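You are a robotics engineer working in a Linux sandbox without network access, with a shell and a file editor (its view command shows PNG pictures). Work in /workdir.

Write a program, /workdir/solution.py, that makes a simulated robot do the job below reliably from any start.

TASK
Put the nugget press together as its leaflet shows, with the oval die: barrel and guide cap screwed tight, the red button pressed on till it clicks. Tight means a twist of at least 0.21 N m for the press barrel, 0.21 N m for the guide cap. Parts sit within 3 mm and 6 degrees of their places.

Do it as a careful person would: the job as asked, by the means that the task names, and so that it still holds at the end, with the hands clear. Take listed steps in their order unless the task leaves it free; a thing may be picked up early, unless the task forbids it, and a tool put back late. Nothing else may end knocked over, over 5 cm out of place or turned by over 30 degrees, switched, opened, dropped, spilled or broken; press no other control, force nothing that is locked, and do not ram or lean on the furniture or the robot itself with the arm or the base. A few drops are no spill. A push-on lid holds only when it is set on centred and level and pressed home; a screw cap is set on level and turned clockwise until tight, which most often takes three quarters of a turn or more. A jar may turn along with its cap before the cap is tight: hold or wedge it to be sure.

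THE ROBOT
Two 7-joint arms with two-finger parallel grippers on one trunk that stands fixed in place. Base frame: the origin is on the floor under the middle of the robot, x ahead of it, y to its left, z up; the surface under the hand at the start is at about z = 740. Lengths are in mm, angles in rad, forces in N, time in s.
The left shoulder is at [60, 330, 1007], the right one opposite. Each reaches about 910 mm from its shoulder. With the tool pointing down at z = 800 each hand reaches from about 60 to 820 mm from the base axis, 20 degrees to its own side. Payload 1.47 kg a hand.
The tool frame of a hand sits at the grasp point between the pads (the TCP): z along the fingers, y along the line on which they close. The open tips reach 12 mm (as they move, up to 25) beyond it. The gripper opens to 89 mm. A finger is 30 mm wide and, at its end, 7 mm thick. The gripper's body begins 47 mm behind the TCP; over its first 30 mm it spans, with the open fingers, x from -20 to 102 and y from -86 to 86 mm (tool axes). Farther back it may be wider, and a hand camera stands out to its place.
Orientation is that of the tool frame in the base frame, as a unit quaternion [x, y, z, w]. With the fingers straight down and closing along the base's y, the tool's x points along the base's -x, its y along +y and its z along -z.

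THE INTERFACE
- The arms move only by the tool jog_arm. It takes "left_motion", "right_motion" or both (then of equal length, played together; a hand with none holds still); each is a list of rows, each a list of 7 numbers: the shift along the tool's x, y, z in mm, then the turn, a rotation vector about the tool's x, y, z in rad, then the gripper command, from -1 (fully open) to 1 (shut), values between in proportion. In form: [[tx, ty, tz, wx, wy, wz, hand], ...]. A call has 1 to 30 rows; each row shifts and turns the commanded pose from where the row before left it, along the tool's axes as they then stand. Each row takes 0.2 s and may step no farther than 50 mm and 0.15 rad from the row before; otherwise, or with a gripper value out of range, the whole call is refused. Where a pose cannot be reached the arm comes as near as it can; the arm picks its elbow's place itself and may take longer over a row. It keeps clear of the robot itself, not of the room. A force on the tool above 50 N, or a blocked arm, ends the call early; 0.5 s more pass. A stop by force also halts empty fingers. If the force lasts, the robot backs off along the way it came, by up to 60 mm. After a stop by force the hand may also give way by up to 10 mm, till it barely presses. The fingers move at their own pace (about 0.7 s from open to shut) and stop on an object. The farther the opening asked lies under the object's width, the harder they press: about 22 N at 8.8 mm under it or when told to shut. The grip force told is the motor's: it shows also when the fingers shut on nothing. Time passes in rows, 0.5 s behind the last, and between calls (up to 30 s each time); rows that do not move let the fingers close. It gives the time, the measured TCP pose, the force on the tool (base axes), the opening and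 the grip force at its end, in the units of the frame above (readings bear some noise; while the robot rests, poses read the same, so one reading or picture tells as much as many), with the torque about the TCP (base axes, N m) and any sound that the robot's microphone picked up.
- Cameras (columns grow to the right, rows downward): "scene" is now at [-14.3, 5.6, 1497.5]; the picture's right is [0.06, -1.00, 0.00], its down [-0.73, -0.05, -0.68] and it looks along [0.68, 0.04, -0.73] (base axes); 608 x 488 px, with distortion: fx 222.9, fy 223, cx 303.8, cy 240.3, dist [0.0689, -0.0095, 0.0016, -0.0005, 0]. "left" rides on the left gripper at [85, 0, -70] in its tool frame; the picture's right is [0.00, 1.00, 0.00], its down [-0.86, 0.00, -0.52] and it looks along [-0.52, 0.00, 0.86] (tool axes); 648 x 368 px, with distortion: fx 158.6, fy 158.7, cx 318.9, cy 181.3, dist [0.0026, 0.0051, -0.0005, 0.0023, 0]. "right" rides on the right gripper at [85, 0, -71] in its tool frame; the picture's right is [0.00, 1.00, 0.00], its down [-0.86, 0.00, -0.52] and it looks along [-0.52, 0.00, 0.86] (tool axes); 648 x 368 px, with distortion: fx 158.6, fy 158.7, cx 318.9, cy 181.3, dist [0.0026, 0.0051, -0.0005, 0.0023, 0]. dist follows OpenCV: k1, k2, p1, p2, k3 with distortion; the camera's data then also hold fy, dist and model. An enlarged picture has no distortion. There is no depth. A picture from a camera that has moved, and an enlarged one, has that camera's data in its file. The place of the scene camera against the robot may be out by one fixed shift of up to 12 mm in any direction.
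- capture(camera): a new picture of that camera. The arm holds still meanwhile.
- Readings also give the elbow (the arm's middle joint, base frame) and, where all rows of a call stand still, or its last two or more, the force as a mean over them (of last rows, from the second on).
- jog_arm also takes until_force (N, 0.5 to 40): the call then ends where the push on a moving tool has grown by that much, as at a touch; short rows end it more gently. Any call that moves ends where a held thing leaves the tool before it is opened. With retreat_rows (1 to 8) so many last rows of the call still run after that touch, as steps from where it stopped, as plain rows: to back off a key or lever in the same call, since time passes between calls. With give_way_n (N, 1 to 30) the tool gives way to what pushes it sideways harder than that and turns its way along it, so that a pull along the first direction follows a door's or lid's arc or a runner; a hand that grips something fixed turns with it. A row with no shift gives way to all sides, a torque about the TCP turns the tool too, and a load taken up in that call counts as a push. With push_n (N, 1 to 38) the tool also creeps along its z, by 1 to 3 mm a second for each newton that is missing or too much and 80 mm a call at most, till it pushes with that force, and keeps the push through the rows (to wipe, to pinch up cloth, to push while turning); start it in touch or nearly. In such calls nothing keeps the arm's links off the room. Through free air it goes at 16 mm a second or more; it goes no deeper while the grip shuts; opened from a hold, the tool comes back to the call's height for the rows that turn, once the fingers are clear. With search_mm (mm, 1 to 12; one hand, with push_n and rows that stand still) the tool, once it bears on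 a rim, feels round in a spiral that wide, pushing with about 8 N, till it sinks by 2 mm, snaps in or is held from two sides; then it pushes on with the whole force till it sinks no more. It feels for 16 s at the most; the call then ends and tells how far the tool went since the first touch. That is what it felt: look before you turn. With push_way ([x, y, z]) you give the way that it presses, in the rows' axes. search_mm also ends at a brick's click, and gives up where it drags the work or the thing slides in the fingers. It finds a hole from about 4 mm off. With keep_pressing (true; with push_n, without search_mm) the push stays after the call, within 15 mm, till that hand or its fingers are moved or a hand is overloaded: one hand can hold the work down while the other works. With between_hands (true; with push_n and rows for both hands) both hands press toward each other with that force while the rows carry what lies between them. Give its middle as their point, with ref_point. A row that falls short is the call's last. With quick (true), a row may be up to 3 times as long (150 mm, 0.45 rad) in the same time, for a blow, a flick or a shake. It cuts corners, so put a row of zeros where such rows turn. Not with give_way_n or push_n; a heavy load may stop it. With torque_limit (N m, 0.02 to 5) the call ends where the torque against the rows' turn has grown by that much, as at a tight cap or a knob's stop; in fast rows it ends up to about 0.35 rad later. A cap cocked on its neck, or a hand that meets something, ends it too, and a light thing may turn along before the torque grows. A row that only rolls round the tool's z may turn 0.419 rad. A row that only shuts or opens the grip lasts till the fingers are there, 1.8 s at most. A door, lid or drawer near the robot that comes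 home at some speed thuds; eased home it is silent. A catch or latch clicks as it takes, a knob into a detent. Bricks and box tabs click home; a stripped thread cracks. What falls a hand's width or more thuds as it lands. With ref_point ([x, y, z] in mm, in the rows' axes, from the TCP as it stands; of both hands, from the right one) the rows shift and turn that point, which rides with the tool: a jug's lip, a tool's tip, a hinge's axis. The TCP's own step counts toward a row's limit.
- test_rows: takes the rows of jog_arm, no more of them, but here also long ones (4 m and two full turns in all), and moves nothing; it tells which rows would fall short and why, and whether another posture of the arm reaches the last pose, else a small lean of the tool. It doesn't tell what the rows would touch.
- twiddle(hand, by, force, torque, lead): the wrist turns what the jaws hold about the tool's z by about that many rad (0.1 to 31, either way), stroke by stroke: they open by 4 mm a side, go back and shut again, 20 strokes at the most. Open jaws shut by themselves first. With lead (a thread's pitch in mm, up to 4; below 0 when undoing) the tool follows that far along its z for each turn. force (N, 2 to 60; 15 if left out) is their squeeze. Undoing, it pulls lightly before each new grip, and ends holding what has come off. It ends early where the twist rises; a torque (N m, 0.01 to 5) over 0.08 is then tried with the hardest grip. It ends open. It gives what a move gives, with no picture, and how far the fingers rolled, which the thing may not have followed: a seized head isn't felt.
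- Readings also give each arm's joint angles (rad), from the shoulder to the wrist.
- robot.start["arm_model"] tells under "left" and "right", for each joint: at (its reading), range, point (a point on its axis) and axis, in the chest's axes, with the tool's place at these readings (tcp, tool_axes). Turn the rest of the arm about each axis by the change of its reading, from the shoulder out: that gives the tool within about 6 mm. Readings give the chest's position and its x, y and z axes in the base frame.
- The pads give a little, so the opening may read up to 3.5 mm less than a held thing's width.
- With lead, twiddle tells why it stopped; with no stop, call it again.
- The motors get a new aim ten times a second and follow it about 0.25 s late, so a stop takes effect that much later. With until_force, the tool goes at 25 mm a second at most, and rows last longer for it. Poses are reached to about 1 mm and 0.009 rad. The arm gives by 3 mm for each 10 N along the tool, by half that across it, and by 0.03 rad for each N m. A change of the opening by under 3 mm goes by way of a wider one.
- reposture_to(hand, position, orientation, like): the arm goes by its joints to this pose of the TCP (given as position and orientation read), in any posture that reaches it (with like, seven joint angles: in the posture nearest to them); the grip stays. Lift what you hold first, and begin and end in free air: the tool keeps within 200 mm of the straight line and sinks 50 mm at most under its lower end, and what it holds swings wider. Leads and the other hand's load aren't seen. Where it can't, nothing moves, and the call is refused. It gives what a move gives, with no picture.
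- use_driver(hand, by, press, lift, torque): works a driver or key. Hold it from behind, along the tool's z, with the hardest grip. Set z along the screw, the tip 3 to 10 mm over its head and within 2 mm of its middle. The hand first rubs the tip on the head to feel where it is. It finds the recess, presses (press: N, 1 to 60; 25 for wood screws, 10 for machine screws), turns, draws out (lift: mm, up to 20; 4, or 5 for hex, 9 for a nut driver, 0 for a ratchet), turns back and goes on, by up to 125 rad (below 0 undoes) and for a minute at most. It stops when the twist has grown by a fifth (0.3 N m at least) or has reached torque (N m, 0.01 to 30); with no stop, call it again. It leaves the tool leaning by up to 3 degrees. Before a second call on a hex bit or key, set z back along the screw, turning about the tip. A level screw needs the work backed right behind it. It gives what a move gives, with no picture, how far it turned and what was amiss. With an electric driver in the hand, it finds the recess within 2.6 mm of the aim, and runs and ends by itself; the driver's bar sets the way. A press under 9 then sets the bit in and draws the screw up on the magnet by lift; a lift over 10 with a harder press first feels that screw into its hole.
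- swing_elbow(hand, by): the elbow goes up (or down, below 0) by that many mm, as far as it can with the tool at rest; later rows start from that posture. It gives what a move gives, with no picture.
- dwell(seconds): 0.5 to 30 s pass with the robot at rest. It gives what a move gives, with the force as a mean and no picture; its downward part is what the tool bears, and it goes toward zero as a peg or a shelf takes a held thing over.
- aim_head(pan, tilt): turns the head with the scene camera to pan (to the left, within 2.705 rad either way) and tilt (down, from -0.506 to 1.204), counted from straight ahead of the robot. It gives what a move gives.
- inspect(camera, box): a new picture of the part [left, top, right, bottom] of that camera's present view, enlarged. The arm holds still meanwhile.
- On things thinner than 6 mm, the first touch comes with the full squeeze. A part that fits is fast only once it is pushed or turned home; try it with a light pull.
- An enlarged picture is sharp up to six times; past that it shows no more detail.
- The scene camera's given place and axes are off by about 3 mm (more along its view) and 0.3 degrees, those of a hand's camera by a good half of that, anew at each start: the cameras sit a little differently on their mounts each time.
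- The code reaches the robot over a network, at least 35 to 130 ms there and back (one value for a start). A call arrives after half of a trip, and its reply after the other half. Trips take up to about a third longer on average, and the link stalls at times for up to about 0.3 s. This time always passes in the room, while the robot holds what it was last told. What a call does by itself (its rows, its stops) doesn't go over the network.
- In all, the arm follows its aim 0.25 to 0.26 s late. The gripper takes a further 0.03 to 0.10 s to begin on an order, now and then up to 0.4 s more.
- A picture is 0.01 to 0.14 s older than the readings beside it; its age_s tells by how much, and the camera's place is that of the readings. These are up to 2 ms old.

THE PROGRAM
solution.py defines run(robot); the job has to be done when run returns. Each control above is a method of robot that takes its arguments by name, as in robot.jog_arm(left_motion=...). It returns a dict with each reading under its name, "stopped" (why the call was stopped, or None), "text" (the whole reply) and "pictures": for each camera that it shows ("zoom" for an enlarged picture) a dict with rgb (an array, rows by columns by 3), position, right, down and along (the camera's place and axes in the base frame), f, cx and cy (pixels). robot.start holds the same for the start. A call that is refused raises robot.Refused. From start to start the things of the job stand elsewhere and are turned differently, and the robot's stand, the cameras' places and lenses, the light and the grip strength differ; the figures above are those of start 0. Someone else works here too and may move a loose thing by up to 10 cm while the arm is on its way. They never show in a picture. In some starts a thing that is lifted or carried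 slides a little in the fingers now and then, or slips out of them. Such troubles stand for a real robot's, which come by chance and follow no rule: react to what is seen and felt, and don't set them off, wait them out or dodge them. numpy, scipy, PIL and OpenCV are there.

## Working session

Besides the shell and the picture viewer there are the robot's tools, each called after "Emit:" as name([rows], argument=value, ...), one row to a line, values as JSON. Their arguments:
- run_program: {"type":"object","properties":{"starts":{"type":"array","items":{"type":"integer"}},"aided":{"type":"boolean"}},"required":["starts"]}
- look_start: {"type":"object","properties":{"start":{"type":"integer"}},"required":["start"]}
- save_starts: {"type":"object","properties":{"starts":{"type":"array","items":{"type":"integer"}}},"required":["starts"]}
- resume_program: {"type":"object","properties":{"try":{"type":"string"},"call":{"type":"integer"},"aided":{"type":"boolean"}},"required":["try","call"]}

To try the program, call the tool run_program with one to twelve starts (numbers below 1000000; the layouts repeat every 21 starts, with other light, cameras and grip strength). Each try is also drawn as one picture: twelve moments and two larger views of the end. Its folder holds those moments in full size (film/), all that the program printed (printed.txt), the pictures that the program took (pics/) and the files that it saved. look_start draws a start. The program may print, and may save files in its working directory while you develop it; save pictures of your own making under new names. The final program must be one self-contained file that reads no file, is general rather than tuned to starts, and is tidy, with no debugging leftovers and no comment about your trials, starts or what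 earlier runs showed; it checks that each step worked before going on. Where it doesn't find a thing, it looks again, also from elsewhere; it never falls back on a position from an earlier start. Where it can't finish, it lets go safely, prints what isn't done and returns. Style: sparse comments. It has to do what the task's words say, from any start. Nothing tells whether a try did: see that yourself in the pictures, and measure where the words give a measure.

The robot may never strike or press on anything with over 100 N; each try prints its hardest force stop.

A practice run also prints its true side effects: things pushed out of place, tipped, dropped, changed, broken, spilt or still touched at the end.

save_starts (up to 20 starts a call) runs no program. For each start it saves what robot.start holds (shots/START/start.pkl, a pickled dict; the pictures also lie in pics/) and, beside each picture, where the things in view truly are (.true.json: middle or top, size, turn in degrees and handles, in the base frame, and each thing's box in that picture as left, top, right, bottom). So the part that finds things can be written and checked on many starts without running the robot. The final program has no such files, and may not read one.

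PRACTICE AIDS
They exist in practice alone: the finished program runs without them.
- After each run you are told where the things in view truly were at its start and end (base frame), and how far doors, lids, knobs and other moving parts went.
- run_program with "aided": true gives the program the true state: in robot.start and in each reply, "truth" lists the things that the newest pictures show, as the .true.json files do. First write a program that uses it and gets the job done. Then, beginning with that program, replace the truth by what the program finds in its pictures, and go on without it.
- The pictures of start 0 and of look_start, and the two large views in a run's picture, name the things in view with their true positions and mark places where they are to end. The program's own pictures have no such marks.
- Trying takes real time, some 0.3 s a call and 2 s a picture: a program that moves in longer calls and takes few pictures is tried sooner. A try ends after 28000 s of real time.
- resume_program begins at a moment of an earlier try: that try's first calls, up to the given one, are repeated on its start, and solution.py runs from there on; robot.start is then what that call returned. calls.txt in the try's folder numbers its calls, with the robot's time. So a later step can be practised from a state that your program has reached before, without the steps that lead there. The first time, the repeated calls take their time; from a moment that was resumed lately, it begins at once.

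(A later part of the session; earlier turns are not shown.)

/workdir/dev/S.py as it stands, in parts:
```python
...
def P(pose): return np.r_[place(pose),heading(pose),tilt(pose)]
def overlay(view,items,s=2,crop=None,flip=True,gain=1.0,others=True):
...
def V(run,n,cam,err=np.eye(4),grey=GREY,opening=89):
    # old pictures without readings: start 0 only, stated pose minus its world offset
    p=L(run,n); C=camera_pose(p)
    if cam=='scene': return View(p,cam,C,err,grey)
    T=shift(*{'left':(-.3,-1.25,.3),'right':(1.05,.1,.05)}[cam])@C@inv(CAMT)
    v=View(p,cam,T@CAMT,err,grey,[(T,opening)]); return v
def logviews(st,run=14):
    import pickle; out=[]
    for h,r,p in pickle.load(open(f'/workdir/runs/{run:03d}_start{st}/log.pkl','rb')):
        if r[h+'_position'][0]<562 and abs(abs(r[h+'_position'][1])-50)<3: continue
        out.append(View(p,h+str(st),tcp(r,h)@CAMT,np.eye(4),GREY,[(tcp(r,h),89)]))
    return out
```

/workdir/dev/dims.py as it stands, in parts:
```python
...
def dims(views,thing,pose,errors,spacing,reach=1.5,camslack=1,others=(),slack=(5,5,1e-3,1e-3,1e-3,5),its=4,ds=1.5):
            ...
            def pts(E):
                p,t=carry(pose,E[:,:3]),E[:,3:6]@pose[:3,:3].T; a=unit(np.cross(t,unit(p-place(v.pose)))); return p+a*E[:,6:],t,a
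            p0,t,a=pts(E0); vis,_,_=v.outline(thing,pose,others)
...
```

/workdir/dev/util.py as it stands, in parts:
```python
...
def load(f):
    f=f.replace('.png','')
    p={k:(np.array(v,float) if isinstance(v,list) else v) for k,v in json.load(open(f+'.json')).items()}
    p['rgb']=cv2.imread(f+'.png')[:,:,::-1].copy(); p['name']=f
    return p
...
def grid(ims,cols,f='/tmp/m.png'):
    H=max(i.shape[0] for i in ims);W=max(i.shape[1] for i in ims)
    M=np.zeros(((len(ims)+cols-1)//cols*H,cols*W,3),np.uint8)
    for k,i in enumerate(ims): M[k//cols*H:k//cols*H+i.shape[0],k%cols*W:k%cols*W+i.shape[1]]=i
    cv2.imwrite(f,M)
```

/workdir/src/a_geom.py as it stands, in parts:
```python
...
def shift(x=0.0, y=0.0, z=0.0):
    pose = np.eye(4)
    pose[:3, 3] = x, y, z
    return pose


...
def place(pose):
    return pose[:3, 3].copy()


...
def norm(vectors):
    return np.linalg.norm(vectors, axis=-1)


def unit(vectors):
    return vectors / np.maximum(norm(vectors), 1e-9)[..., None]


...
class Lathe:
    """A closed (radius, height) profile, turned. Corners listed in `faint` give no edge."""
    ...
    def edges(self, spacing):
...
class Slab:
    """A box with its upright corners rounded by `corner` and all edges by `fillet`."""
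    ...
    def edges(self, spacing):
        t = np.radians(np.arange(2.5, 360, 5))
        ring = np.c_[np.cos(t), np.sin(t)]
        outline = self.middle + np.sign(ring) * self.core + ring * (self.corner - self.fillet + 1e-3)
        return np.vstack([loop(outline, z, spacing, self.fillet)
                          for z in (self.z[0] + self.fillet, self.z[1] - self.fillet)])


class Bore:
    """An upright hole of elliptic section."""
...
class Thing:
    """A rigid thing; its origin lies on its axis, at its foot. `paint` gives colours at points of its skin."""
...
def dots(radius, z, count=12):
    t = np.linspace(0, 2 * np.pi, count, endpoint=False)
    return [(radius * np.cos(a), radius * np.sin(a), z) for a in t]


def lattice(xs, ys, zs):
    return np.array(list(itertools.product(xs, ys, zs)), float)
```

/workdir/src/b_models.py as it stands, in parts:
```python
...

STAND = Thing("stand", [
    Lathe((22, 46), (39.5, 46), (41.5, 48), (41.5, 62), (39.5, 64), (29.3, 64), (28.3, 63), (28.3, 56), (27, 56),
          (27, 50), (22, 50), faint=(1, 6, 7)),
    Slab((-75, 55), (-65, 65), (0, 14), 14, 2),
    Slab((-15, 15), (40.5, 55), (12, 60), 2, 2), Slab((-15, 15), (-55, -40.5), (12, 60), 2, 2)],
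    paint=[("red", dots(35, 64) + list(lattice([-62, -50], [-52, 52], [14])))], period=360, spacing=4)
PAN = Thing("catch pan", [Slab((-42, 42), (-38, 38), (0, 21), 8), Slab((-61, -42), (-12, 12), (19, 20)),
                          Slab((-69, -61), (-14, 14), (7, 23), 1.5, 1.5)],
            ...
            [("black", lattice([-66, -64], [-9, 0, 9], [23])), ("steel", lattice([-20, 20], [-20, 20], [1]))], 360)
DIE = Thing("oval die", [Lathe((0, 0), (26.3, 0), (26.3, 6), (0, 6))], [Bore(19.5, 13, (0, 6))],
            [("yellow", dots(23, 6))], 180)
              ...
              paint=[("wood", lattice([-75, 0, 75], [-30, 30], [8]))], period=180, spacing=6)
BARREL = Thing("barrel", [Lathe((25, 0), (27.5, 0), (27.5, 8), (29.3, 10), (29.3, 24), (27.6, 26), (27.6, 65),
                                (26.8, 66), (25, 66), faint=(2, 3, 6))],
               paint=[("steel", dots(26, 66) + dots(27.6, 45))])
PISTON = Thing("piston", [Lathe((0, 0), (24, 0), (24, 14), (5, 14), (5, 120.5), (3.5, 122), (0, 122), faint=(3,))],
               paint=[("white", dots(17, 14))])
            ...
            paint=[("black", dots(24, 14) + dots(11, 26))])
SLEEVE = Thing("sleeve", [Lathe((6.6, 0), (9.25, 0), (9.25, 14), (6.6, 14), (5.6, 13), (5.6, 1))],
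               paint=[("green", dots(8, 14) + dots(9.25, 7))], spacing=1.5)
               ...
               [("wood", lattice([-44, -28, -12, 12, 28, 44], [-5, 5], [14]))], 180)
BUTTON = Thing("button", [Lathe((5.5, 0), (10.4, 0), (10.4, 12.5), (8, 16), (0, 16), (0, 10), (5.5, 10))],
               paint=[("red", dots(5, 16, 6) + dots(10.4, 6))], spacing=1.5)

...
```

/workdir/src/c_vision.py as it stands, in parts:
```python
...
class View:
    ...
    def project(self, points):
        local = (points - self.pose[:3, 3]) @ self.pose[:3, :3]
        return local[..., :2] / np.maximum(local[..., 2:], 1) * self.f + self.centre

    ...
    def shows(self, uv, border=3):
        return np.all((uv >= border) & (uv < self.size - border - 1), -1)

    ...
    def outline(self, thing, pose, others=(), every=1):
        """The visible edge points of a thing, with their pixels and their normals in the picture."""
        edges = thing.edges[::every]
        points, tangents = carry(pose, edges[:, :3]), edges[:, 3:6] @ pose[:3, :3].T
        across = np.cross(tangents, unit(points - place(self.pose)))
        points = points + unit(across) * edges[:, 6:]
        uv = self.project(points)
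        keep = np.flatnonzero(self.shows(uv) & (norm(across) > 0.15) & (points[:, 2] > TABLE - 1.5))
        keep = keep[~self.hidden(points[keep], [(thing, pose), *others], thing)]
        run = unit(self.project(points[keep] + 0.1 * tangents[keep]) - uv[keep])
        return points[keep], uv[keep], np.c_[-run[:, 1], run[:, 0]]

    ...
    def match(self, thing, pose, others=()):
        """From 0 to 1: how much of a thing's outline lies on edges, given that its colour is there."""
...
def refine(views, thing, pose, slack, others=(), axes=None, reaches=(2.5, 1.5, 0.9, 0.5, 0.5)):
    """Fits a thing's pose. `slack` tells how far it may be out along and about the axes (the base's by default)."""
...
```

View /tmp/m.png

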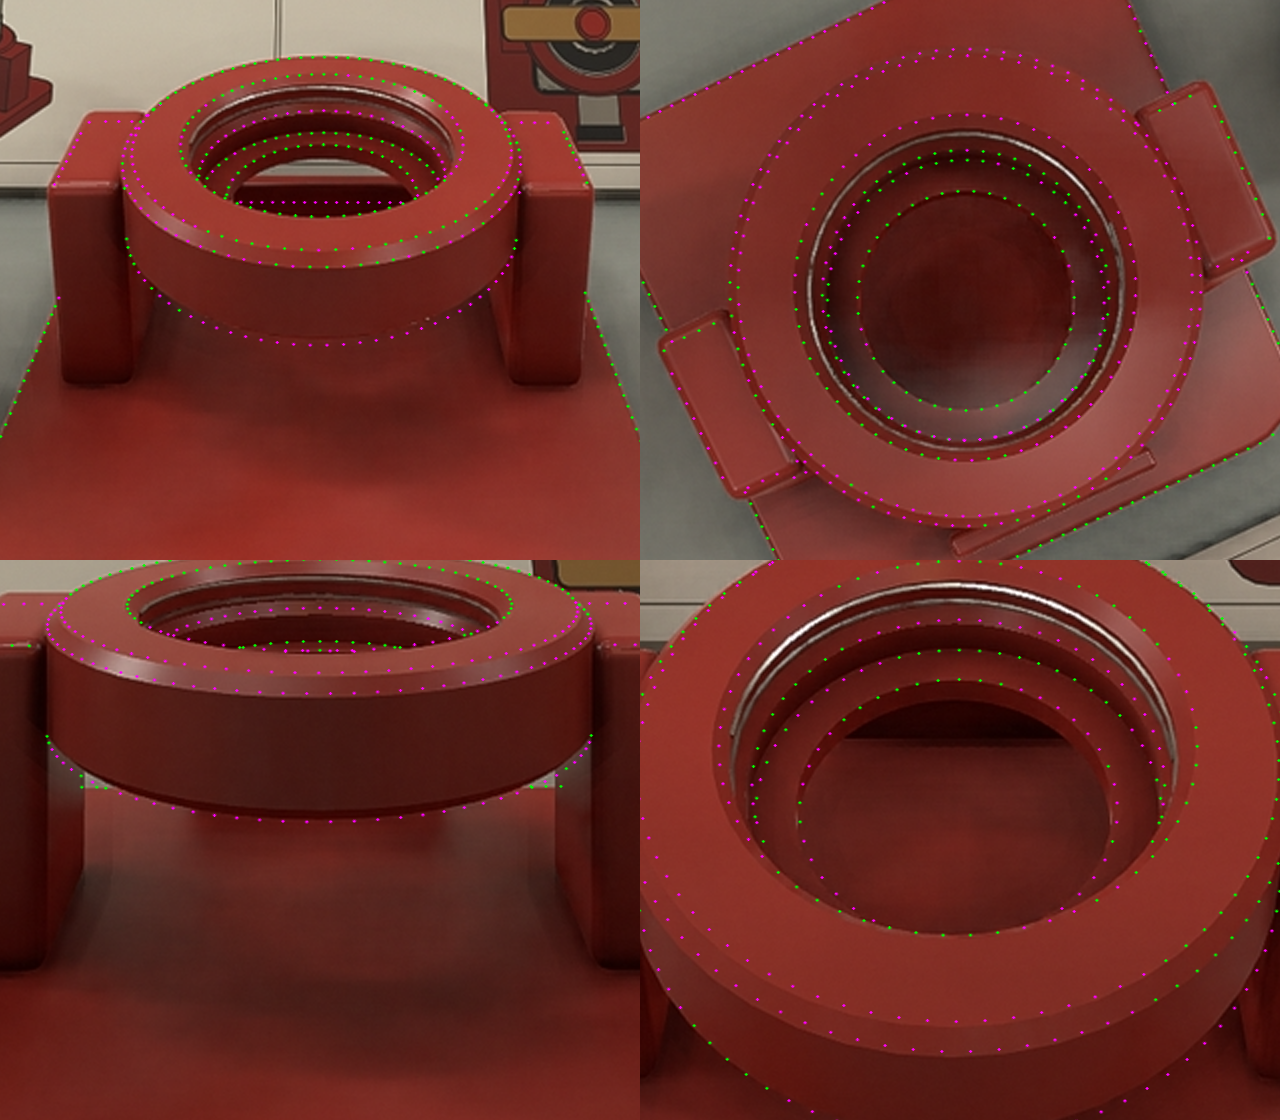

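```bash
cd /workdir && python - <<'E'
s=open('/workdir/src/b_models.py').read()
a=s.index('STAND = ');b=s.index('PAN = ')
s=s[:a]+'''STAND = Thing("stand", [
    Lathe((21, 46), (41, 46), (43, 48), (43, 62), (41, 64), (30.7, 64), (28.7, 62), (28.7, 55), (27.1, 55),
          (27.1, 50), (21, 50), faint=(0, 6, 7, 8)),
    Slab((-75, 55), (-65, 65), (0, 14), 15, 2),
    Slab((-15, 15), (41, 56), (10, 61), 2, 2), Slab((-15, 15), (-56, -41), (10, 61), 2, 2)],
    paint=[("red", dots(35, 64) + list(lattice([-62, -50], [-52, 52], [14])))], period=360, spacing=4)
'''+s[b:]
open('/workdir/src/b_models.py','w').write(s)
E
cat > /tmp/a.py <<'E'
import sys; sys.path.insert(0,'/workdir/dev')
from dims import *
import pickle
errors=pickle.load(open('/tmp/err3.pkl','rb'))
views=logviews(0)+logviews(2)
for v in views: v.pose=v.carrier@errors[v.camera]
T=STAND
pose=dims(views,T,shift(723,30.25,740),errors,4,reach=1.0,its=4)
pickle.dump(errors,open('/workdir/dev/err.pkl','wb'))
for v in views[:13]+views[26:39]:
    q=refine([v],T,pose,np.array([5,5,5,.01,.01,2]),reaches=(.7,.5,.5)); print(v.camera,'%.0f'%norm(place(v.pose)-[723,30,790]),'%.2f'%v.match(T,pose),P(q)-P(pose))
E
python /tmp/a.py
```

```text
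stand [722.97  30.27 740.     0.03   0.  ]
left0 [-0.83  2.04 -3.3 ] [-0.06 -0.07  0.02]
left2 [ 1.47  0.12 -4.67] [-0.2  -0.19 -0.06]
right0 [-1.62  0.82 -4.  ] [-0.1   0.16 -0.  ]
right2 [ 0.77 -0.74 -2.89] [ 0.09 -0.05  0.03]
  (0, 'r41.0', 46.0)     n  130 clear 0.87 hit 0.70  dr  0.19(0.40) dz  0.11(0.32)
  (0, 'r43.0', 48.0)     n  385 clear 0.85 hit 0.64  dr -0.05(0.05) dz -0.11(0.10)
  (0, 'r43.0', 62.0)     n 3284 clear 0.84 hit 0.72  dr -0.05(0.02) dz -0.07(0.04)
  (0, 'r41.0', 64.0)     n 3328 clear 0.83 hit 0.75  dr -0.01(0.02) dz -0.03(0.04)
  (0, 'r30.7', 64.0)     n 2496 clear 0.86 hit 0.78  dr  0.03(0.02) dz  0.04(0.04)
  (0, 'r27.1', 50.0)     n 1841 clear 0.89 hit 0.68  dr  0.11(0.02) dz -0.11(0.07)
  (0, 'r21.0', 50.0)     n 1532 clear 0.92 hit 0.78  dr -0.08(0.02) dz -0.07(0.07)
  (1, 'c', 2.0)          n   11 clear 0.83 hit 0.23  dr -0.04(0.33) dz -0.41(1.18)
  (1, 'y', 2.0)          n   56 clear 0.73 hit 0.39  dr -0.50(0.33) dz  0.14(1.44)
  (1, 'x-', 2.0)         n  116 clear 0.98 hit 0.72  dr -0.35(0.08) dz -0.92(0.32)
  (1, 'x+', 12.0)        n 1053 clear 0.95 hit 0.86  dr -0.26(0.04) dz -0.24(0.21)
  (1, 'c', 12.0)         n  530 clear 0.98 hit 0.84  dr -0.62(0.07) dz  0.11(0.20)
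  (1, 'y', 12.0)         n 1697 clear 0.94 hit 0.76  dr -0.10(0.04) dz  0.05(0.11)
  (1, 'x-', 12.0)        n  967 clear 0.99 hit 0.87  dr -0.05(0.06) dz -0.05(0.13)
  (2, 'c', 59.0)         n   96 clear 0.91 hit 0.52  dr  0.07(0.09) dz  0.77(0.23)
  (2, 'y', 59.0)         n  308 clear 0.96 hit 0.83  dr -0.15(0.09) dz  0.09(0.24)
  (2, 'x-', 59.0)        n   88 clear 0.93 hit 0.60  dr -0.15(0.10) dz -0.48(0.41)
  (2, 'x+', 59.0)        n  104 clear 0.90 hit 0.73  dr -0.56(0.07) dz  1.52(0.20)
  (3, 'c', 59.0)         n   94 clear 0.93 hit 0.71  dr  0.02(0.07) dz  1.01(0.20)
  (3, 'y', 59.0)         n  302 clear 0.97 hit 0.81  dr -0.25(0.10) dz  0.27(0.29)
  (3, 'x-', 59.0)        n   88 clear 0.95 hit 0.76  dr  0.34(0.08) dz  0.28(0.32)
  (3, 'x+', 59.0)        n  104 clear 0.91 hit 0.72  dr -0.22(0.06) dz  1.22(0.22)
left0 227 0.66 [ 0.11  0.11 -0.08  0.06  0.  ]
left0 212 0.65 [ 0.11 -0.32 -0.05 -0.38 -0.  ]
right0 229 0.69 [ 0.43 -0.05 -0.31 -0.08  0.  ]
right0 212 0.66 [ 0.33  0.24 -0.02  0.34 -0.  ]
left0 321 0.77 [ 0.17 -0.1  -0.41  0.05  0.  ]
left0 204 0.81 [-0.06  0.06 -0.18  0.    0.  ]
left0 181 0.74 [-0.04  0.08 -0.13 -0.02  0.  ]
left0 205 0.69 [-0.08 -0.04 -0.19 -0.2   0.  ]
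left0 226 0.67 [ 0.12  0.15 -0.35 -0.07  0.  ]
left0 205 0.80 [-0.03 -0.05 -0.3  -0.13  0.  ]
left0 180 0.64 [-0.1  -0.22 -0.08 -0.12  0.  ]
left0 200 0.67 [-0.15  0.18 -0.16 -0.05  0.  ]
left0 182 0.76 [ 0.08 -0.05 -0.08 -0.07  0.  ]
left2 228 0.57 [ 0.31 -0.18  0.08 -0.24  0.  ]
left2 213 0.65 [ 0.32 -0.26 -0.35 -0.05  0.  ]
right2 225 0.63 [ 0.25  0.04 -0.27 -0.19  0.  ]
right2 211 0.59 [ 0.32  0.33 -0.29  0.59  0.  ]
left2 323 0.78 [ 0.19 -0.09 -0.56 -0.06  0.  ]
left2 206 0.80 [-0.02  0.12 -0.13 -0.08  0.  ]
left2 182 0.75 [-0.02  0.05 -0.11 -0.02  0.  ]
left2 205 0.64 [-0.19  0.09 -0.45 -0.01  0.  ]
left2 227 0.69 [ 0.09 -0.19 -0.38 -0.02 -0.  ]
left2 206 0.53 [ 0.31  0.07 -0.51  0.02  0.  ]
left2 182 0.77 [ 0.08 -0.04 -0.2   0.    0.  ]
left2 203 0.71 [ 0.1  -0.15 -0.27  0.    0.  ]
left2 184 0.74 [-0.09  0.16 -0.08 -0.03  0.  ]
```

```bash
cd /workdir && sed -i 's/(0, 14), 15, 2),/(0, 14), 16, 2),/; s/(10, 61), 2, 2)/(10, 62), 2, 2)/g' src/b_models.py && cat > dev/parts.py <<'E'
from dims import *
import pickle
E0=pickle.load(open('/workdir/dev/err.pkl','rb'))
DATA={'DIE':((608,189,755,-57),'left',[(13,33),(13,36),(4,26),(4,31)]),'BARREL':((704,158,740,0),'left',[(13,39),(13,43),(4,34)]),
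'PISTON':((735,253,740,0),'left',[(13,46),(13,49),(4,37),(4,39),(4,41)]),'PAN':((735,-133,740,-3),'right',[(13,71),(13,74),(4,46),(4,66)]),
'HANDLE':((691,-207,740,-6),'right',[(13,78),(13,81),(4,49),(4,66)]),'CAP':((584,-89,740,0),'right',[(13,84),(13,88),(4,53),(4,59)]),
'BUTTON':((603,-159,740,0),'right',[(13,91),(13,94),(4,56),(4,63)]),'SLEEVE':((559,-181,740,0),'right',[(13,97),(13,101),(4,56),(4,63)]),
'BOARD':((598,231,740,-77),'left',[(13,29),(13,33),(13,36),(4,26),(4,31)])}
def pv(name):
    (x,y,z,a),c,ns=DATA[name]
    return shift(x,y,z)@yaw(a),[V(r,n,c,E0[c+'0']) for r,n in ns]
def show(name,T=None,s=2,crop=(640,440),fit=True,gain=1.3):
    pose,views=pv(name); T=T or globals()[name]
    if fit: pose=refine(views,T,pose,FLAT if T.period else FLAT*[1,1,1,1,1,0])
    print(name,P(pose),[round(v.match(T,pose),2) for v in views])
    return [overlay(v,[(T,pose)],s,crop=crop,flip=k>1,gain=gain) for k,v in enumerate(views)]
def fitdims(name,T=None,spacing=3,reach=1.5):
    pose,views=pv(name); T=T or globals()[name]
    pose=refine(views,T,pose,FLAT if T.period else FLAT*[1,1,1,1,1,0]); err={}
    for k,v in enumerate(views): v.camera=str(k); v.carrier=v.pose.copy(); err[v.camera]=np.eye(4)
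    pose=dims(views,T,pose,err,spacing,reach=reach,camslack=.1,slack=(5,5,1e-3,1e-3,1e-3,5 if T.period else 1e-3),its=5)
    return [overlay(v,[(T,pose)],2,crop=(640,440),flip=k>1,gain=1.3) for k,v in enumerate(views)]
E
cat > /tmp/a.py <<'E'
import sys; sys.path.insert(0,'/workdir/dev')
from parts import *
grid(fitdims('BARREL')+fitdims('DIE')[:3],2)
E
python /tmp/a.py
```

```text
barrel [703.8  158.43 740.    -0.     0.  ]
  (0, 'r25.0', 0.0)      n   72 clear 0.82 hit 0.42  dr  0.38(0.16) dz -3.19(0.66)
  (0, 'r27.5', 0.0)      n   22 clear 0.89 hit 0.75  dr -0.06(0.17) dz -0.15(0.54)
  (0, 'r29.3', 24.0)     n   86 clear 0.83 hit 0.55  dr  0.08(0.08) dz  1.29(0.30)
  (0, 'r27.6', 26.0)     n   55 clear 0.62 hit 0.51  dr  0.19(0.11) dz  0.56(0.37)
  (0, 'r26.8', 66.0)     n  168 clear 0.92 hit 0.72  dr  0.09(0.05) dz  0.10(0.25)
  (0, 'r25.0', 66.0)     n  156 clear 0.91 hit 0.44  dr  0.27(0.06) dz  0.43(0.26)
oval die [607.91 188.78 755.   -57.01   0.  ]
  (0, 'r26.3', 0.0)      n   67 clear 0.96 hit 0.91  dr  0.22(0.07) dz -0.45(0.27)
  (0, 'r26.3', 6.0)      n  220 clear 0.95 hit 0.92  dr  0.19(0.04) dz -0.50(0.26)
  (1, 'a', 0.0)          n   65 clear 0.97 hit 0.64  dr  0.02(0.07) dz -0.70(0.32)
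  (1, 'b', 0.0)          n  131 clear 0.97 hit 0.66  dr  0.47(0.05) dz -0.55(0.28)
  (1, 'a', 6.0)          n   88 clear 0.99 hit 0.91  dr -0.44(0.05) dz -0.46(0.27)
  (1, 'b', 6.0)          n  184 clear 0.99 hit 0.81  dr  0.25(0.04) dz -0.46(0.26)
```

View /tmp/m.png

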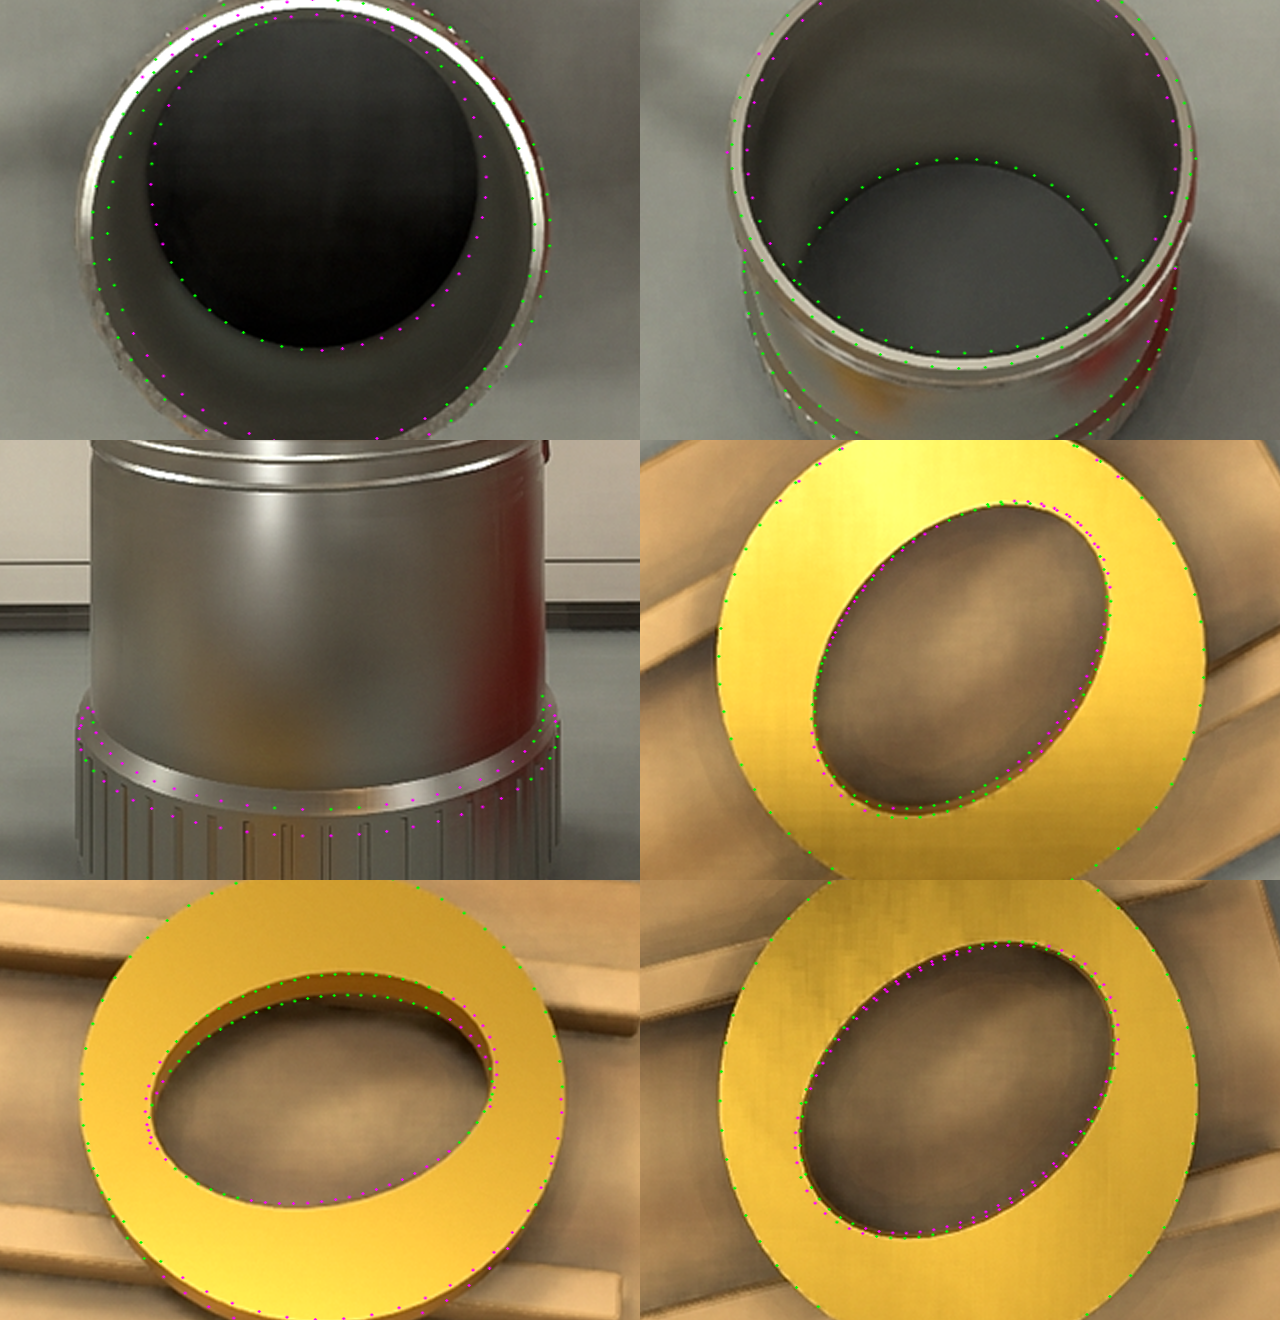

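```bash
cd /workdir && python - <<'E'
s=open('/workdir/src/c_vision.py').read()
s=s.replace('''        across = np.cross(tangents, unit(points - place(self.pose)))
        points = points + unit(across) * edges[:, 6:]
        uv = self.project(points)
        keep = np.flatnonzero(self.shows(uv) & (norm(across) > 0.15) & (points[:, 2] > TABLE - 1.5))
''','''        across = np.cross(tangents, points - place(self.pose))
        radius, away = edges[:, 6:], np.maximum(norm(across), 1e-6)[:, None]
        sine = np.clip(radius / away, -1, 1)
        points = points + radius * (across * np.sqrt(1 - sine ** 2) + np.cross(tangents, across) * sine) / away
        uv = self.project(points)
        slanted = away[:, 0] > np.maximum(0.15 * norm(points - place(self.pose)), 1.2 * np.abs(radius[:, 0]))
        keep = np.flatnonzero(self.shows(uv) & slanted & (points[:, 2] > TABLE - 1.5))
''')
open('/workdir/src/c_vision.py','w').write(s)
s=open('/workdir/dev/dims.py').read()
s=s.replace("a=unit(np.cross(t,unit(p-place(v.pose)))); return p+a*E[:,6:],t,a","a=np.cross(t,p-place(v.pose)); aw=norm(a)[:,None]+1e-6; sn=np.clip(E[:,6:]/aw,-1,1); a=(a*np.sqrt(1-sn**2)+np.cross(t,a)*sn)/aw; return p+a*E[:,6:],t,a")
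open('/workdir/dev/dims.py','w').write(s)
s=open('/workdir/src/b_models.py').read()
s=s.replace('[Lathe((0, 0), (26.3, 0), (26.3, 6), (0, 6))], [Bore(19.5, 13, (0, 6))]','[Lathe((0, 0), (26.5, 0), (26.5, 6), (0, 6))], [Bore(19, 13.2, (0, 6))]')
s=s.replace('''Lathe((25, 0), (27.5, 0), (27.5, 8), (29.3, 10), (29.3, 24), (27.6, 26), (27.6, 65),
                                (26.8, 66), (25, 66), faint=(2, 3, 6))''','''Lathe((25, 0), (27.5, 0), (27.5, 8), (29.4, 10), (29.4, 25), (27.7, 26.7), (27.7, 65),
                                (26.9, 66), (25.2, 66), faint=(2, 3, 6))''')
open('/workdir/src/b_models.py','w').write(s)
E
cat > /tmp/a.py <<'E'
import sys; sys.path.insert(0,'/workdir/dev')
from parts import *
grid(fitdims('BARREL')[2:]+fitdims('PISTON'),2)
E
python /tmp/a.py
```

```text
barrel [704.   158.42 740.     0.     0.  ]
  (0, 'r25.0', 0.0)      n   75 clear 0.77 hit 0.49  dr  0.46(0.14) dz -0.84(0.61)
  (0, 'r27.5', 0.0)      n   22 clear 0.89 hit 0.79  dr -0.09(0.16) dz -0.58(0.54)
  (0, 'r29.4', 25.0)     n   86 clear 0.88 hit 0.76  dr -0.00(0.07) dz  0.73(0.28)
  (0, 'r27.7', 26.7)     n   54 clear 0.91 hit 0.87  dr  0.26(0.09) dz  1.12(0.28)
  (0, 'r26.9', 66.0)     n  168 clear 0.93 hit 0.71  dr  0.00(0.05) dz -0.11(0.24)
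  (0, 'r25.2', 66.0)     n  156 clear 0.93 hit 0.58  dr  0.45(0.05) dz -0.22(0.24)
  (0, 'wall', 29.4)      n   20 clear 0.91 hit 0.78  dr  0.26(0.12) dz  0.00(1.50)
  (0, 'wall', 27.7)      n   52 clear 0.94 hit 0.83  dr  0.22(0.07) dz  0.00(1.50)
piston [734.57 253.27 740.    -0.     0.  ]
  (0, 'r24.0', 0.0)      n   68 clear 0.92 hit 0.57  dr -0.46(0.12) dz -0.50(0.30)
  (0, 'r24.0', 14.0)     n  190 clear 0.97 hit 0.78  dr  0.08(0.05) dz -0.33(0.23)
  (0, 'r5.0', 120.5)     n   50 clear 0.90 hit 0.58  dr -0.26(0.08) dz  0.07(0.19)
  (0, 'r3.5', 122.0)     n   60 clear 0.92 hit 0.51  dr -0.03(0.08) dz  0.16(0.19)
  (0, 'wall', 24.0)      n   30 clear 0.95 hit 0.86  dr -0.01(0.08) dz  0.00(1.50)
  (0, 'wall', 5.0)       n  176 clear 0.92 hit 0.83  dr -0.07(0.03) dz  0.00(1.50)
```

View /tmp/m.png

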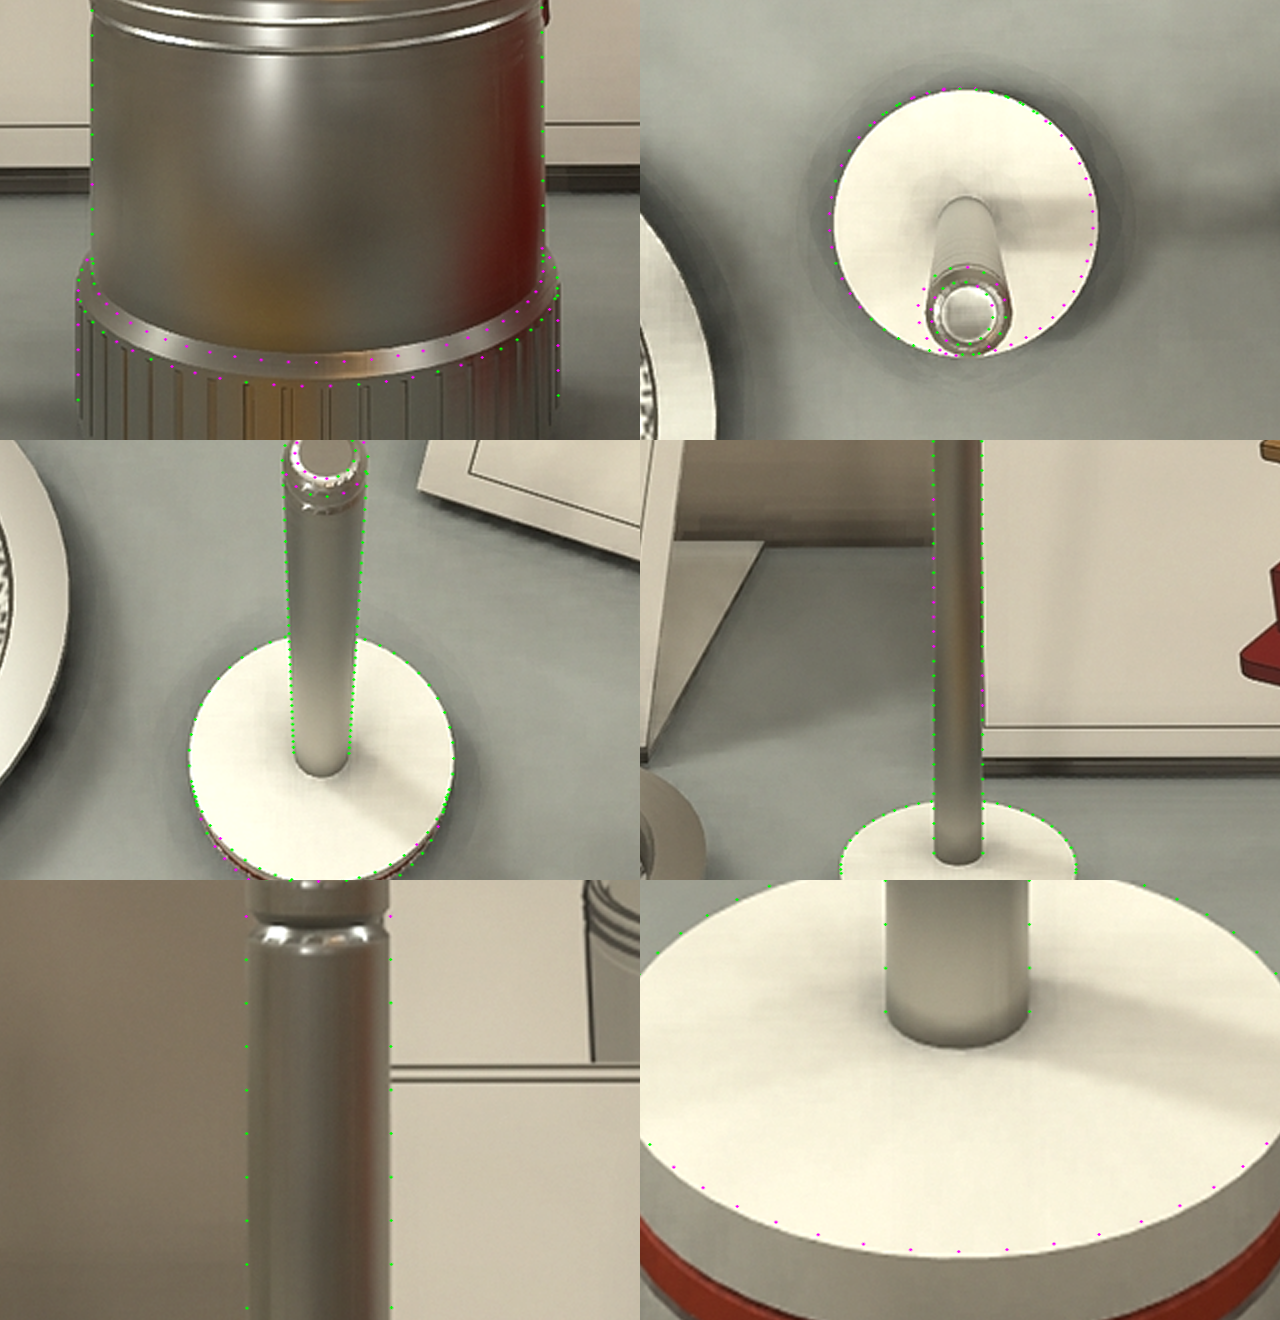

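```bash
cd /workdir && python - <<'E'
s=open('/workdir/src/b_models.py').read()
s=s.replace('''Lathe((25, 0), (27.5, 0), (27.5, 8), (29.4, 10), (29.4, 25), (27.7, 26.7), (27.7, 65),
                                (26.9, 66), (25.2, 66), faint=(2, 3, 6))''','''Lathe((25.5, 0), (27.5, 0), (27.5, 8), (29.5, 10), (29.5, 26), (28, 27.7), (28, 65),
                                (27, 66), (25.5, 66), faint=(2, 3, 6))''').replace('dots(26, 66) + dots(27.6, 45)','dots(26, 66) + dots(28, 45)')
s=s.replace('Lathe((0, 0), (24, 0), (24, 14), (5, 14), (5, 120.5), (3.5, 122), (0, 122), faint=(3,))','Lathe((0, 0), (23, 0), (24, 1), (24, 14), (5, 14), (5, 120), (3.4, 122), (0, 122),\n                                faint=(1,))')
open('/workdir/src/b_models.py','w').write(s)
E
cat > /tmp/a.py <<'E'
import sys; sys.path.insert(0,'/workdir/dev')
from parts import *
a=fitdims('CAP');b=fitdims('BUTTON',spacing=1.5);c=fitdims('SLEEVE',spacing=1.5)
f=lambda i:cv2.resize(i,None,fx=.66,fy=.66,interpolation=cv2.INTER_AREA)
grid([f(i) for t in zip(a,b,c) for i in t],3)
E
python /tmp/a.py
```

```text
guide cap [584.17 -87.96 740.    -0.     0.  ]
  (0, 'r31.5', 0.0)      n   58 clear 0.98 hit 0.95  dr -0.16(0.08) dz  0.03(0.26)
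  (0, 'r31.5', 12.0)     n  232 clear 0.93 hit 0.74  dr -0.23(0.05) dz -1.01(0.24)
  (0, 'r30.0', 14.0)     n  235 clear 0.90 hit 0.41  dr -0.25(0.06) dz -0.66(0.26)
  (0, 'r15.8', 26.0)     n  132 clear 0.89 hit 0.69  dr  0.27(0.05) dz  0.10(0.24)
  (0, 'r5.6', 26.0)      n   64 clear 0.99 hit 0.70  dr -0.13(0.06) dz  0.11(0.25)
  (0, 'r5.6', 9.0)       n   31 clear 0.78 hit 0.56  dr  0.18(0.10) dz -0.35(0.89)
  (0, 'wall', 31.5)      n   16 clear 0.97 hit 0.97  dr -0.27(0.09) dz  0.00(1.50)
  (0, 'wall', 16.5)      n   16 clear 0.97 hit 0.80  dr  0.46(0.10) dz  0.00(1.50)
button [ 602.88 -159.39  740.     -0.      0.  ]
  (0, 'r10.4', 0.0)      n   83 clear 0.96 hit 0.92  dr  0.07(0.05) dz -0.24(0.27)
  (0, 'r10.4', 12.5)     n  156 clear 0.96 hit 0.95  dr  0.06(0.03) dz -0.76(0.26)
  (0, 'r8.0', 16.0)      n  132 clear 0.92 hit 0.92  dr -0.01(0.03) dz -0.75(0.26)
  (0, 'wall', 10.4)      n   32 clear 0.96 hit 0.93  dr -0.00(0.06) dz  0.00(1.50)
sleeve [ 558.75 -180.93  740.      0.      0.  ]
  (0, 'r9.3', 0.0)       n   76 clear 0.94 hit 0.91  dr  0.23(0.05) dz -0.12(0.26)
  (0, 'r9.3', 14.0)      n  152 clear 0.90 hit 0.89  dr  0.24(0.03) dz -0.14(0.25)
  (0, 'r6.6', 14.0)      n  108 clear 0.92 hit 0.92  dr -0.03(0.03) dz -0.10(0.25)
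  (0, 'r5.6', 13.0)      n   84 clear 0.98 hit 0.98  dr -0.05(0.04) dz -0.11(0.26)
  (0, 'r5.6', 1.0)       n   36 clear 0.87 hit 0.61  dr  0.22(0.12) dz -0.51(0.58)
  (0, 'wall', 9.25)      n   36 clear 0.87 hit 0.85  dr  0.18(0.05) dz  0.00(1.50)
```

View /tmp/m.png

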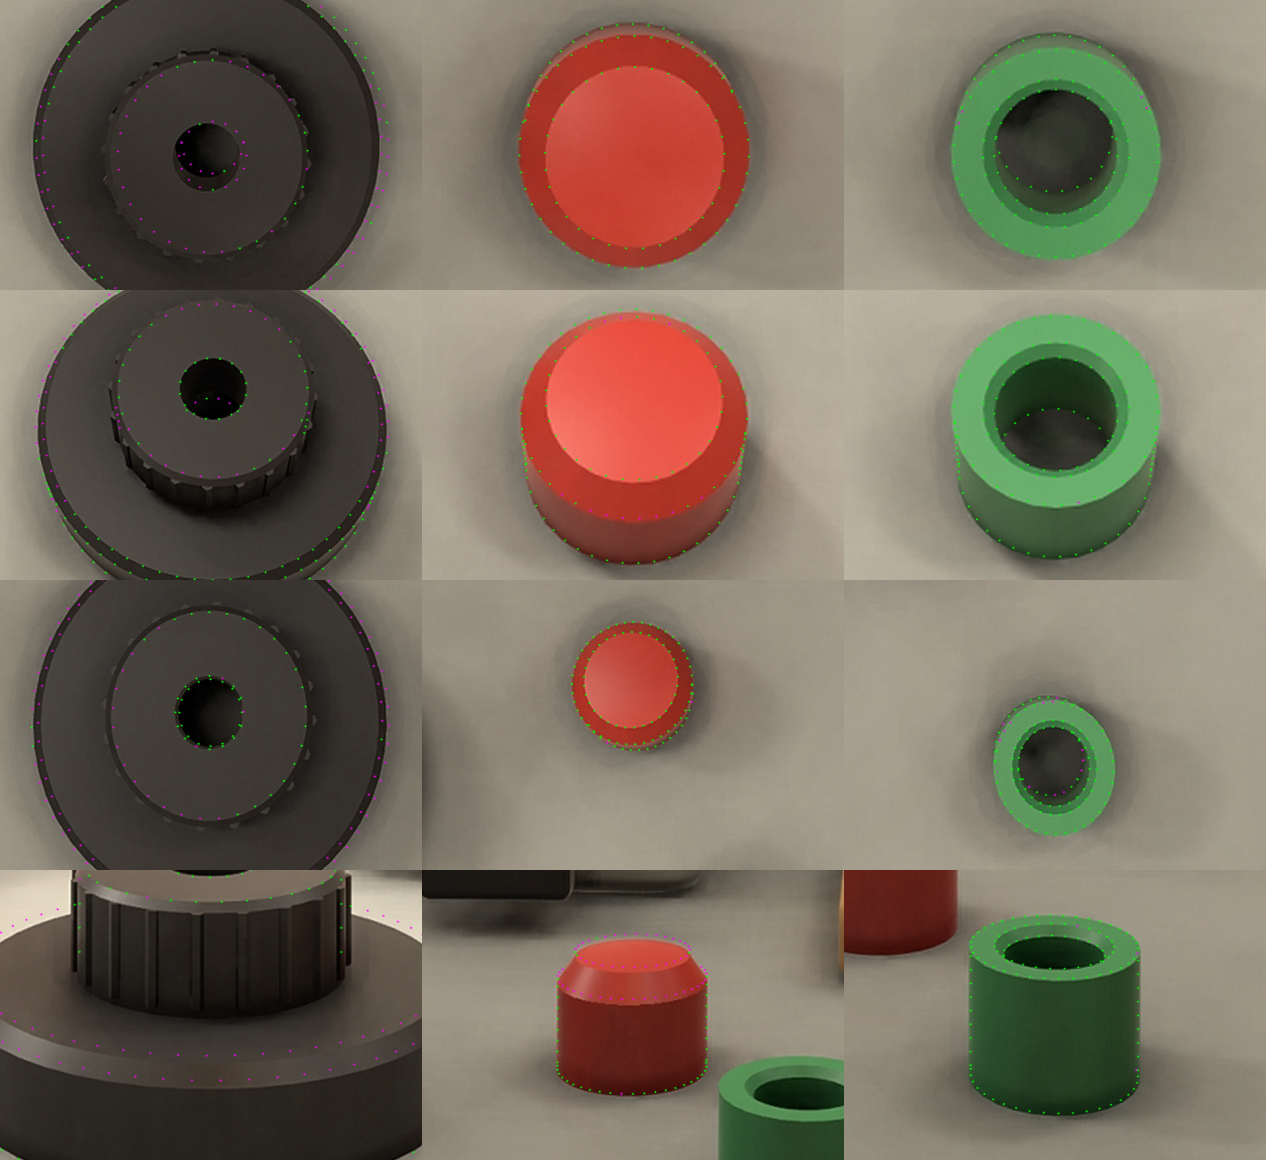

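```bash
cd /workdir && python - <<'E'
s=open('/workdir/src/b_models.py').read()
a=s.index('CAP = ');b=s.index('SLEEVE = ')
s=s[:a]+'''CAP = Thing("guide cap", [Lathe((28.5, 0), (31.3, 0), (31.3, 10.5), (29.8, 12), (17, 12), (17, 25), (16, 26),
                                (5.5, 26), (5.5, 9), (28.5, 9), faint=(4, 5))],
            paint=[("black", dots(24, 12) + dots(11, 26))])
'''+s[b:]
s=s.replace('9.25','9.5').replace('(10.4, 0), (10.4, 12.5), (8, 16), (0, 16)','(10.5, 0), (10.5, 12), (8, 15.5), (0, 15.5)').replace('dots(5, 16, 6) + dots(10.4, 6)','dots(5, 15.5, 6) + dots(10.5, 6)')
open('/workdir/src/b_models.py','w').write(s)
E
cat > /tmp/a.py <<'E'
import sys; sys.path.insert(0,'/workdir/dev')
from parts import *
DATA['CAP'][2].pop(0)
fitdims('CAP');a=fitdims('PAN');b=fitdims('HANDLE')
ims=[]
for name in ('PAN','HANDLE'):
    pose,views=pv(name); T=globals()[name]; pose=refine(views,T,pose,FLAT)
    ims+=[overlay(v,[(T,pose)],1,flip=k>1,gain=1.2) for k,v in enumerate(views)]
grid(ims,2)
E
python /tmp/a.py
```

```text
guide cap [584.18 -87.97 740.    -0.     0.  ]
  (0, 'r31.3', 0.0)      n   58 clear 0.98 hit 0.95  dr  0.01(0.08) dz -0.41(0.28)
  (0, 'r31.3', 10.5)     n  170 clear 0.98 hit 0.97  dr -0.02(0.05) dz  0.10(0.26)
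  (0, 'r29.8', 12.0)     n  173 clear 0.89 hit 0.81  dr -0.19(0.05) dz  0.62(0.26)
  (0, 'r16.0', 26.0)     n   99 clear 0.92 hit 0.84  dr  0.06(0.05) dz -0.31(0.25)
  (0, 'r5.5', 26.0)      n   48 clear 0.99 hit 0.93  dr  0.03(0.06) dz -0.30(0.26)
  (0, 'r5.5', 9.0)       n   22 clear 0.89 hit 0.77  dr  0.23(0.10) dz  0.40(0.97)
  (0, 'wall', 31.3)      n   12 clear 0.96 hit 0.96  dr -0.09(0.11) dz  0.00(1.50)
  (0, 'wall', 17.0)      n   16 clear 0.97 hit 0.97  dr -0.12(0.10) dz  0.00(1.50)
catch pan [ 735.47 -132.65  740.     -2.61    0.  ]
  (0, 'c', 0.0)          n   15 clear 0.36 hit 0.10  dr  0.58(0.49) dz -0.24(0.60)
  (0, 'y', 0.0)          n   50 clear 0.94 hit 0.45  dr -0.93(0.15) dz  0.23(1.46)
  (0, 'x-', 0.0)         n   35 clear 0.37 hit 0.07  dr  0.22(0.48) dz  0.00(0.49)
  (0, 'x+', 21.0)        n   84 clear 0.95 hit 0.74  dr -0.03(0.18) dz -0.82(0.25)
  (0, 'c', 21.0)         n   48 clear 0.96 hit 0.64  dr -0.20(0.12) dz -0.67(0.24)
  (0, 'y', 21.0)         n  192 clear 0.95 hit 0.90  dr  0.08(0.08) dz -0.94(0.33)
  (0, 'x-', 21.0)        n   84 clear 0.98 hit 0.96  dr -0.08(0.15) dz -0.04(0.21)
  (1, 'y', 19.0)         n   28 clear 0.51 hit 0.40  dr -0.46(0.16) dz -0.81(1.11)
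  (1, 'x+', 19.0)        n   14 clear 0.99 hit 0.85  dr  0.42(0.37) dz  0.18(1.44)
  (1, 'c', 20.0)         n    5 clear 0.81 hit 0.61  dr -0.04(0.42) dz  0.30(0.47)
  (1, 'y', 20.0)         n   45 clear 0.39 hit 0.14  dr -0.02(0.19) dz  0.22(0.67)
  (1, 'x-', 20.0)        n   14 clear 0.94 hit 0.87  dr  0.39(0.20) dz  0.74(0.57)
  (1, 'x+', 20.0)        n   21 clear 0.99 hit 0.90  dr  0.20(0.20) dz  0.28(0.25)
  (2, 'x-', 8.5)         n   24 clear 0.86 hit 0.60  dr -0.02(0.25) dz -0.70(0.27)
  (2, 'c', 21.5)         n    7 clear 0.97 hit 0.55  dr -0.17(0.32) dz -0.37(0.43)
  (2, 'y', 21.5)         n    8 clear 0.98 hit 0.73  dr -0.07(0.17) dz -0.23(0.60)
  (2, 'x-', 21.5)        n   32 clear 0.97 hit 0.88  dr -0.15(0.18) dz -0.61(0.23)
  (2, 'x+', 21.5)        n   32 clear 0.96 hit 0.90  dr -0.36(0.17) dz -0.02(0.23)
  (3, 'x+', 1.0)         n   84 clear 0.95 hit 0.92  dr -0.51(0.18) dz -0.65(0.26)
  (3, 'c', 1.0)          n   23 clear 0.71 hit 0.19  dr -0.57(0.31) dz  0.52(0.54)
  (3, 'y', 1.0)          n  120 clear 0.69 hit 0.51  dr -0.76(0.17) dz  2.50(0.64)
  (3, 'x-', 1.0)         n   20 clear 0.68 hit 0.61  dr  0.42(0.41) dz  0.11(1.46)
  (3, 'x+', 40.0)        n   84 clear 0.25 hit 0.09  dr -0.39(0.42) dz -0.43(0.70)
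  (3, 'c', 40.0)         n   40 clear 0.29 hit 0.10  dr  0.00(0.23) dz -0.64(0.41)
  (3, 'y', 40.0)         n  192 clear 0.31 hit 0.11  dr -0.45(0.13) dz  0.30(0.34)
  (3, 'x-', 40.0)        n   80 clear 0.44 hit 0.34  dr  0.00(0.16) dz  0.37(0.34)
handle [ 691.24 -207.14  740.     -5.78    0.  ]
  (0, 'c', 2.0)          n    8 clear 0.94 hit 0.35  dr  0.62(0.32) dz  0.51(0.71)
  (0, 'y', 2.0)          n   93 clear 0.92 hit 0.64  dr -0.24(0.11) dz -0.44(0.63)
  (0, 'x-', 2.0)         n    6 clear 0.92 hit 0.77  dr  0.55(0.23) dz  0.07(1.48)
  (0, 'x+', 12.0)        n   12 clear 0.89 hit 0.74  dr  0.52(0.28) dz -0.05(0.41)
  (0, 'c', 12.0)         n   32 clear 0.73 hit 0.48  dr  0.05(0.16) dz -0.19(0.40)
  (0, 'y', 12.0)         n  248 clear 0.80 hit 0.71  dr -0.03(0.04) dz -0.54(0.34)
  (0, 'x-', 12.0)        n    9 clear 0.91 hit 0.81  dr  0.75(0.21) dz -0.25(0.78)
  (1, 'a', 0.0)          n   19 clear 0.87 hit 0.70  dr  0.00(0.28) dz -0.02(1.21)
  (1, 'b', 0.0)          n   14 clear 0.81 hit 0.59  dr  0.07(0.22) dz -0.02(1.17)
  (1, 'a', 14.0)         n   56 clear 0.98 hit 0.78  dr -0.14(0.07) dz  0.13(0.27)
  (1, 'b', 14.0)         n   40 clear 0.85 hit 0.82  dr -0.15(0.08) dz  0.14(0.31)
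```

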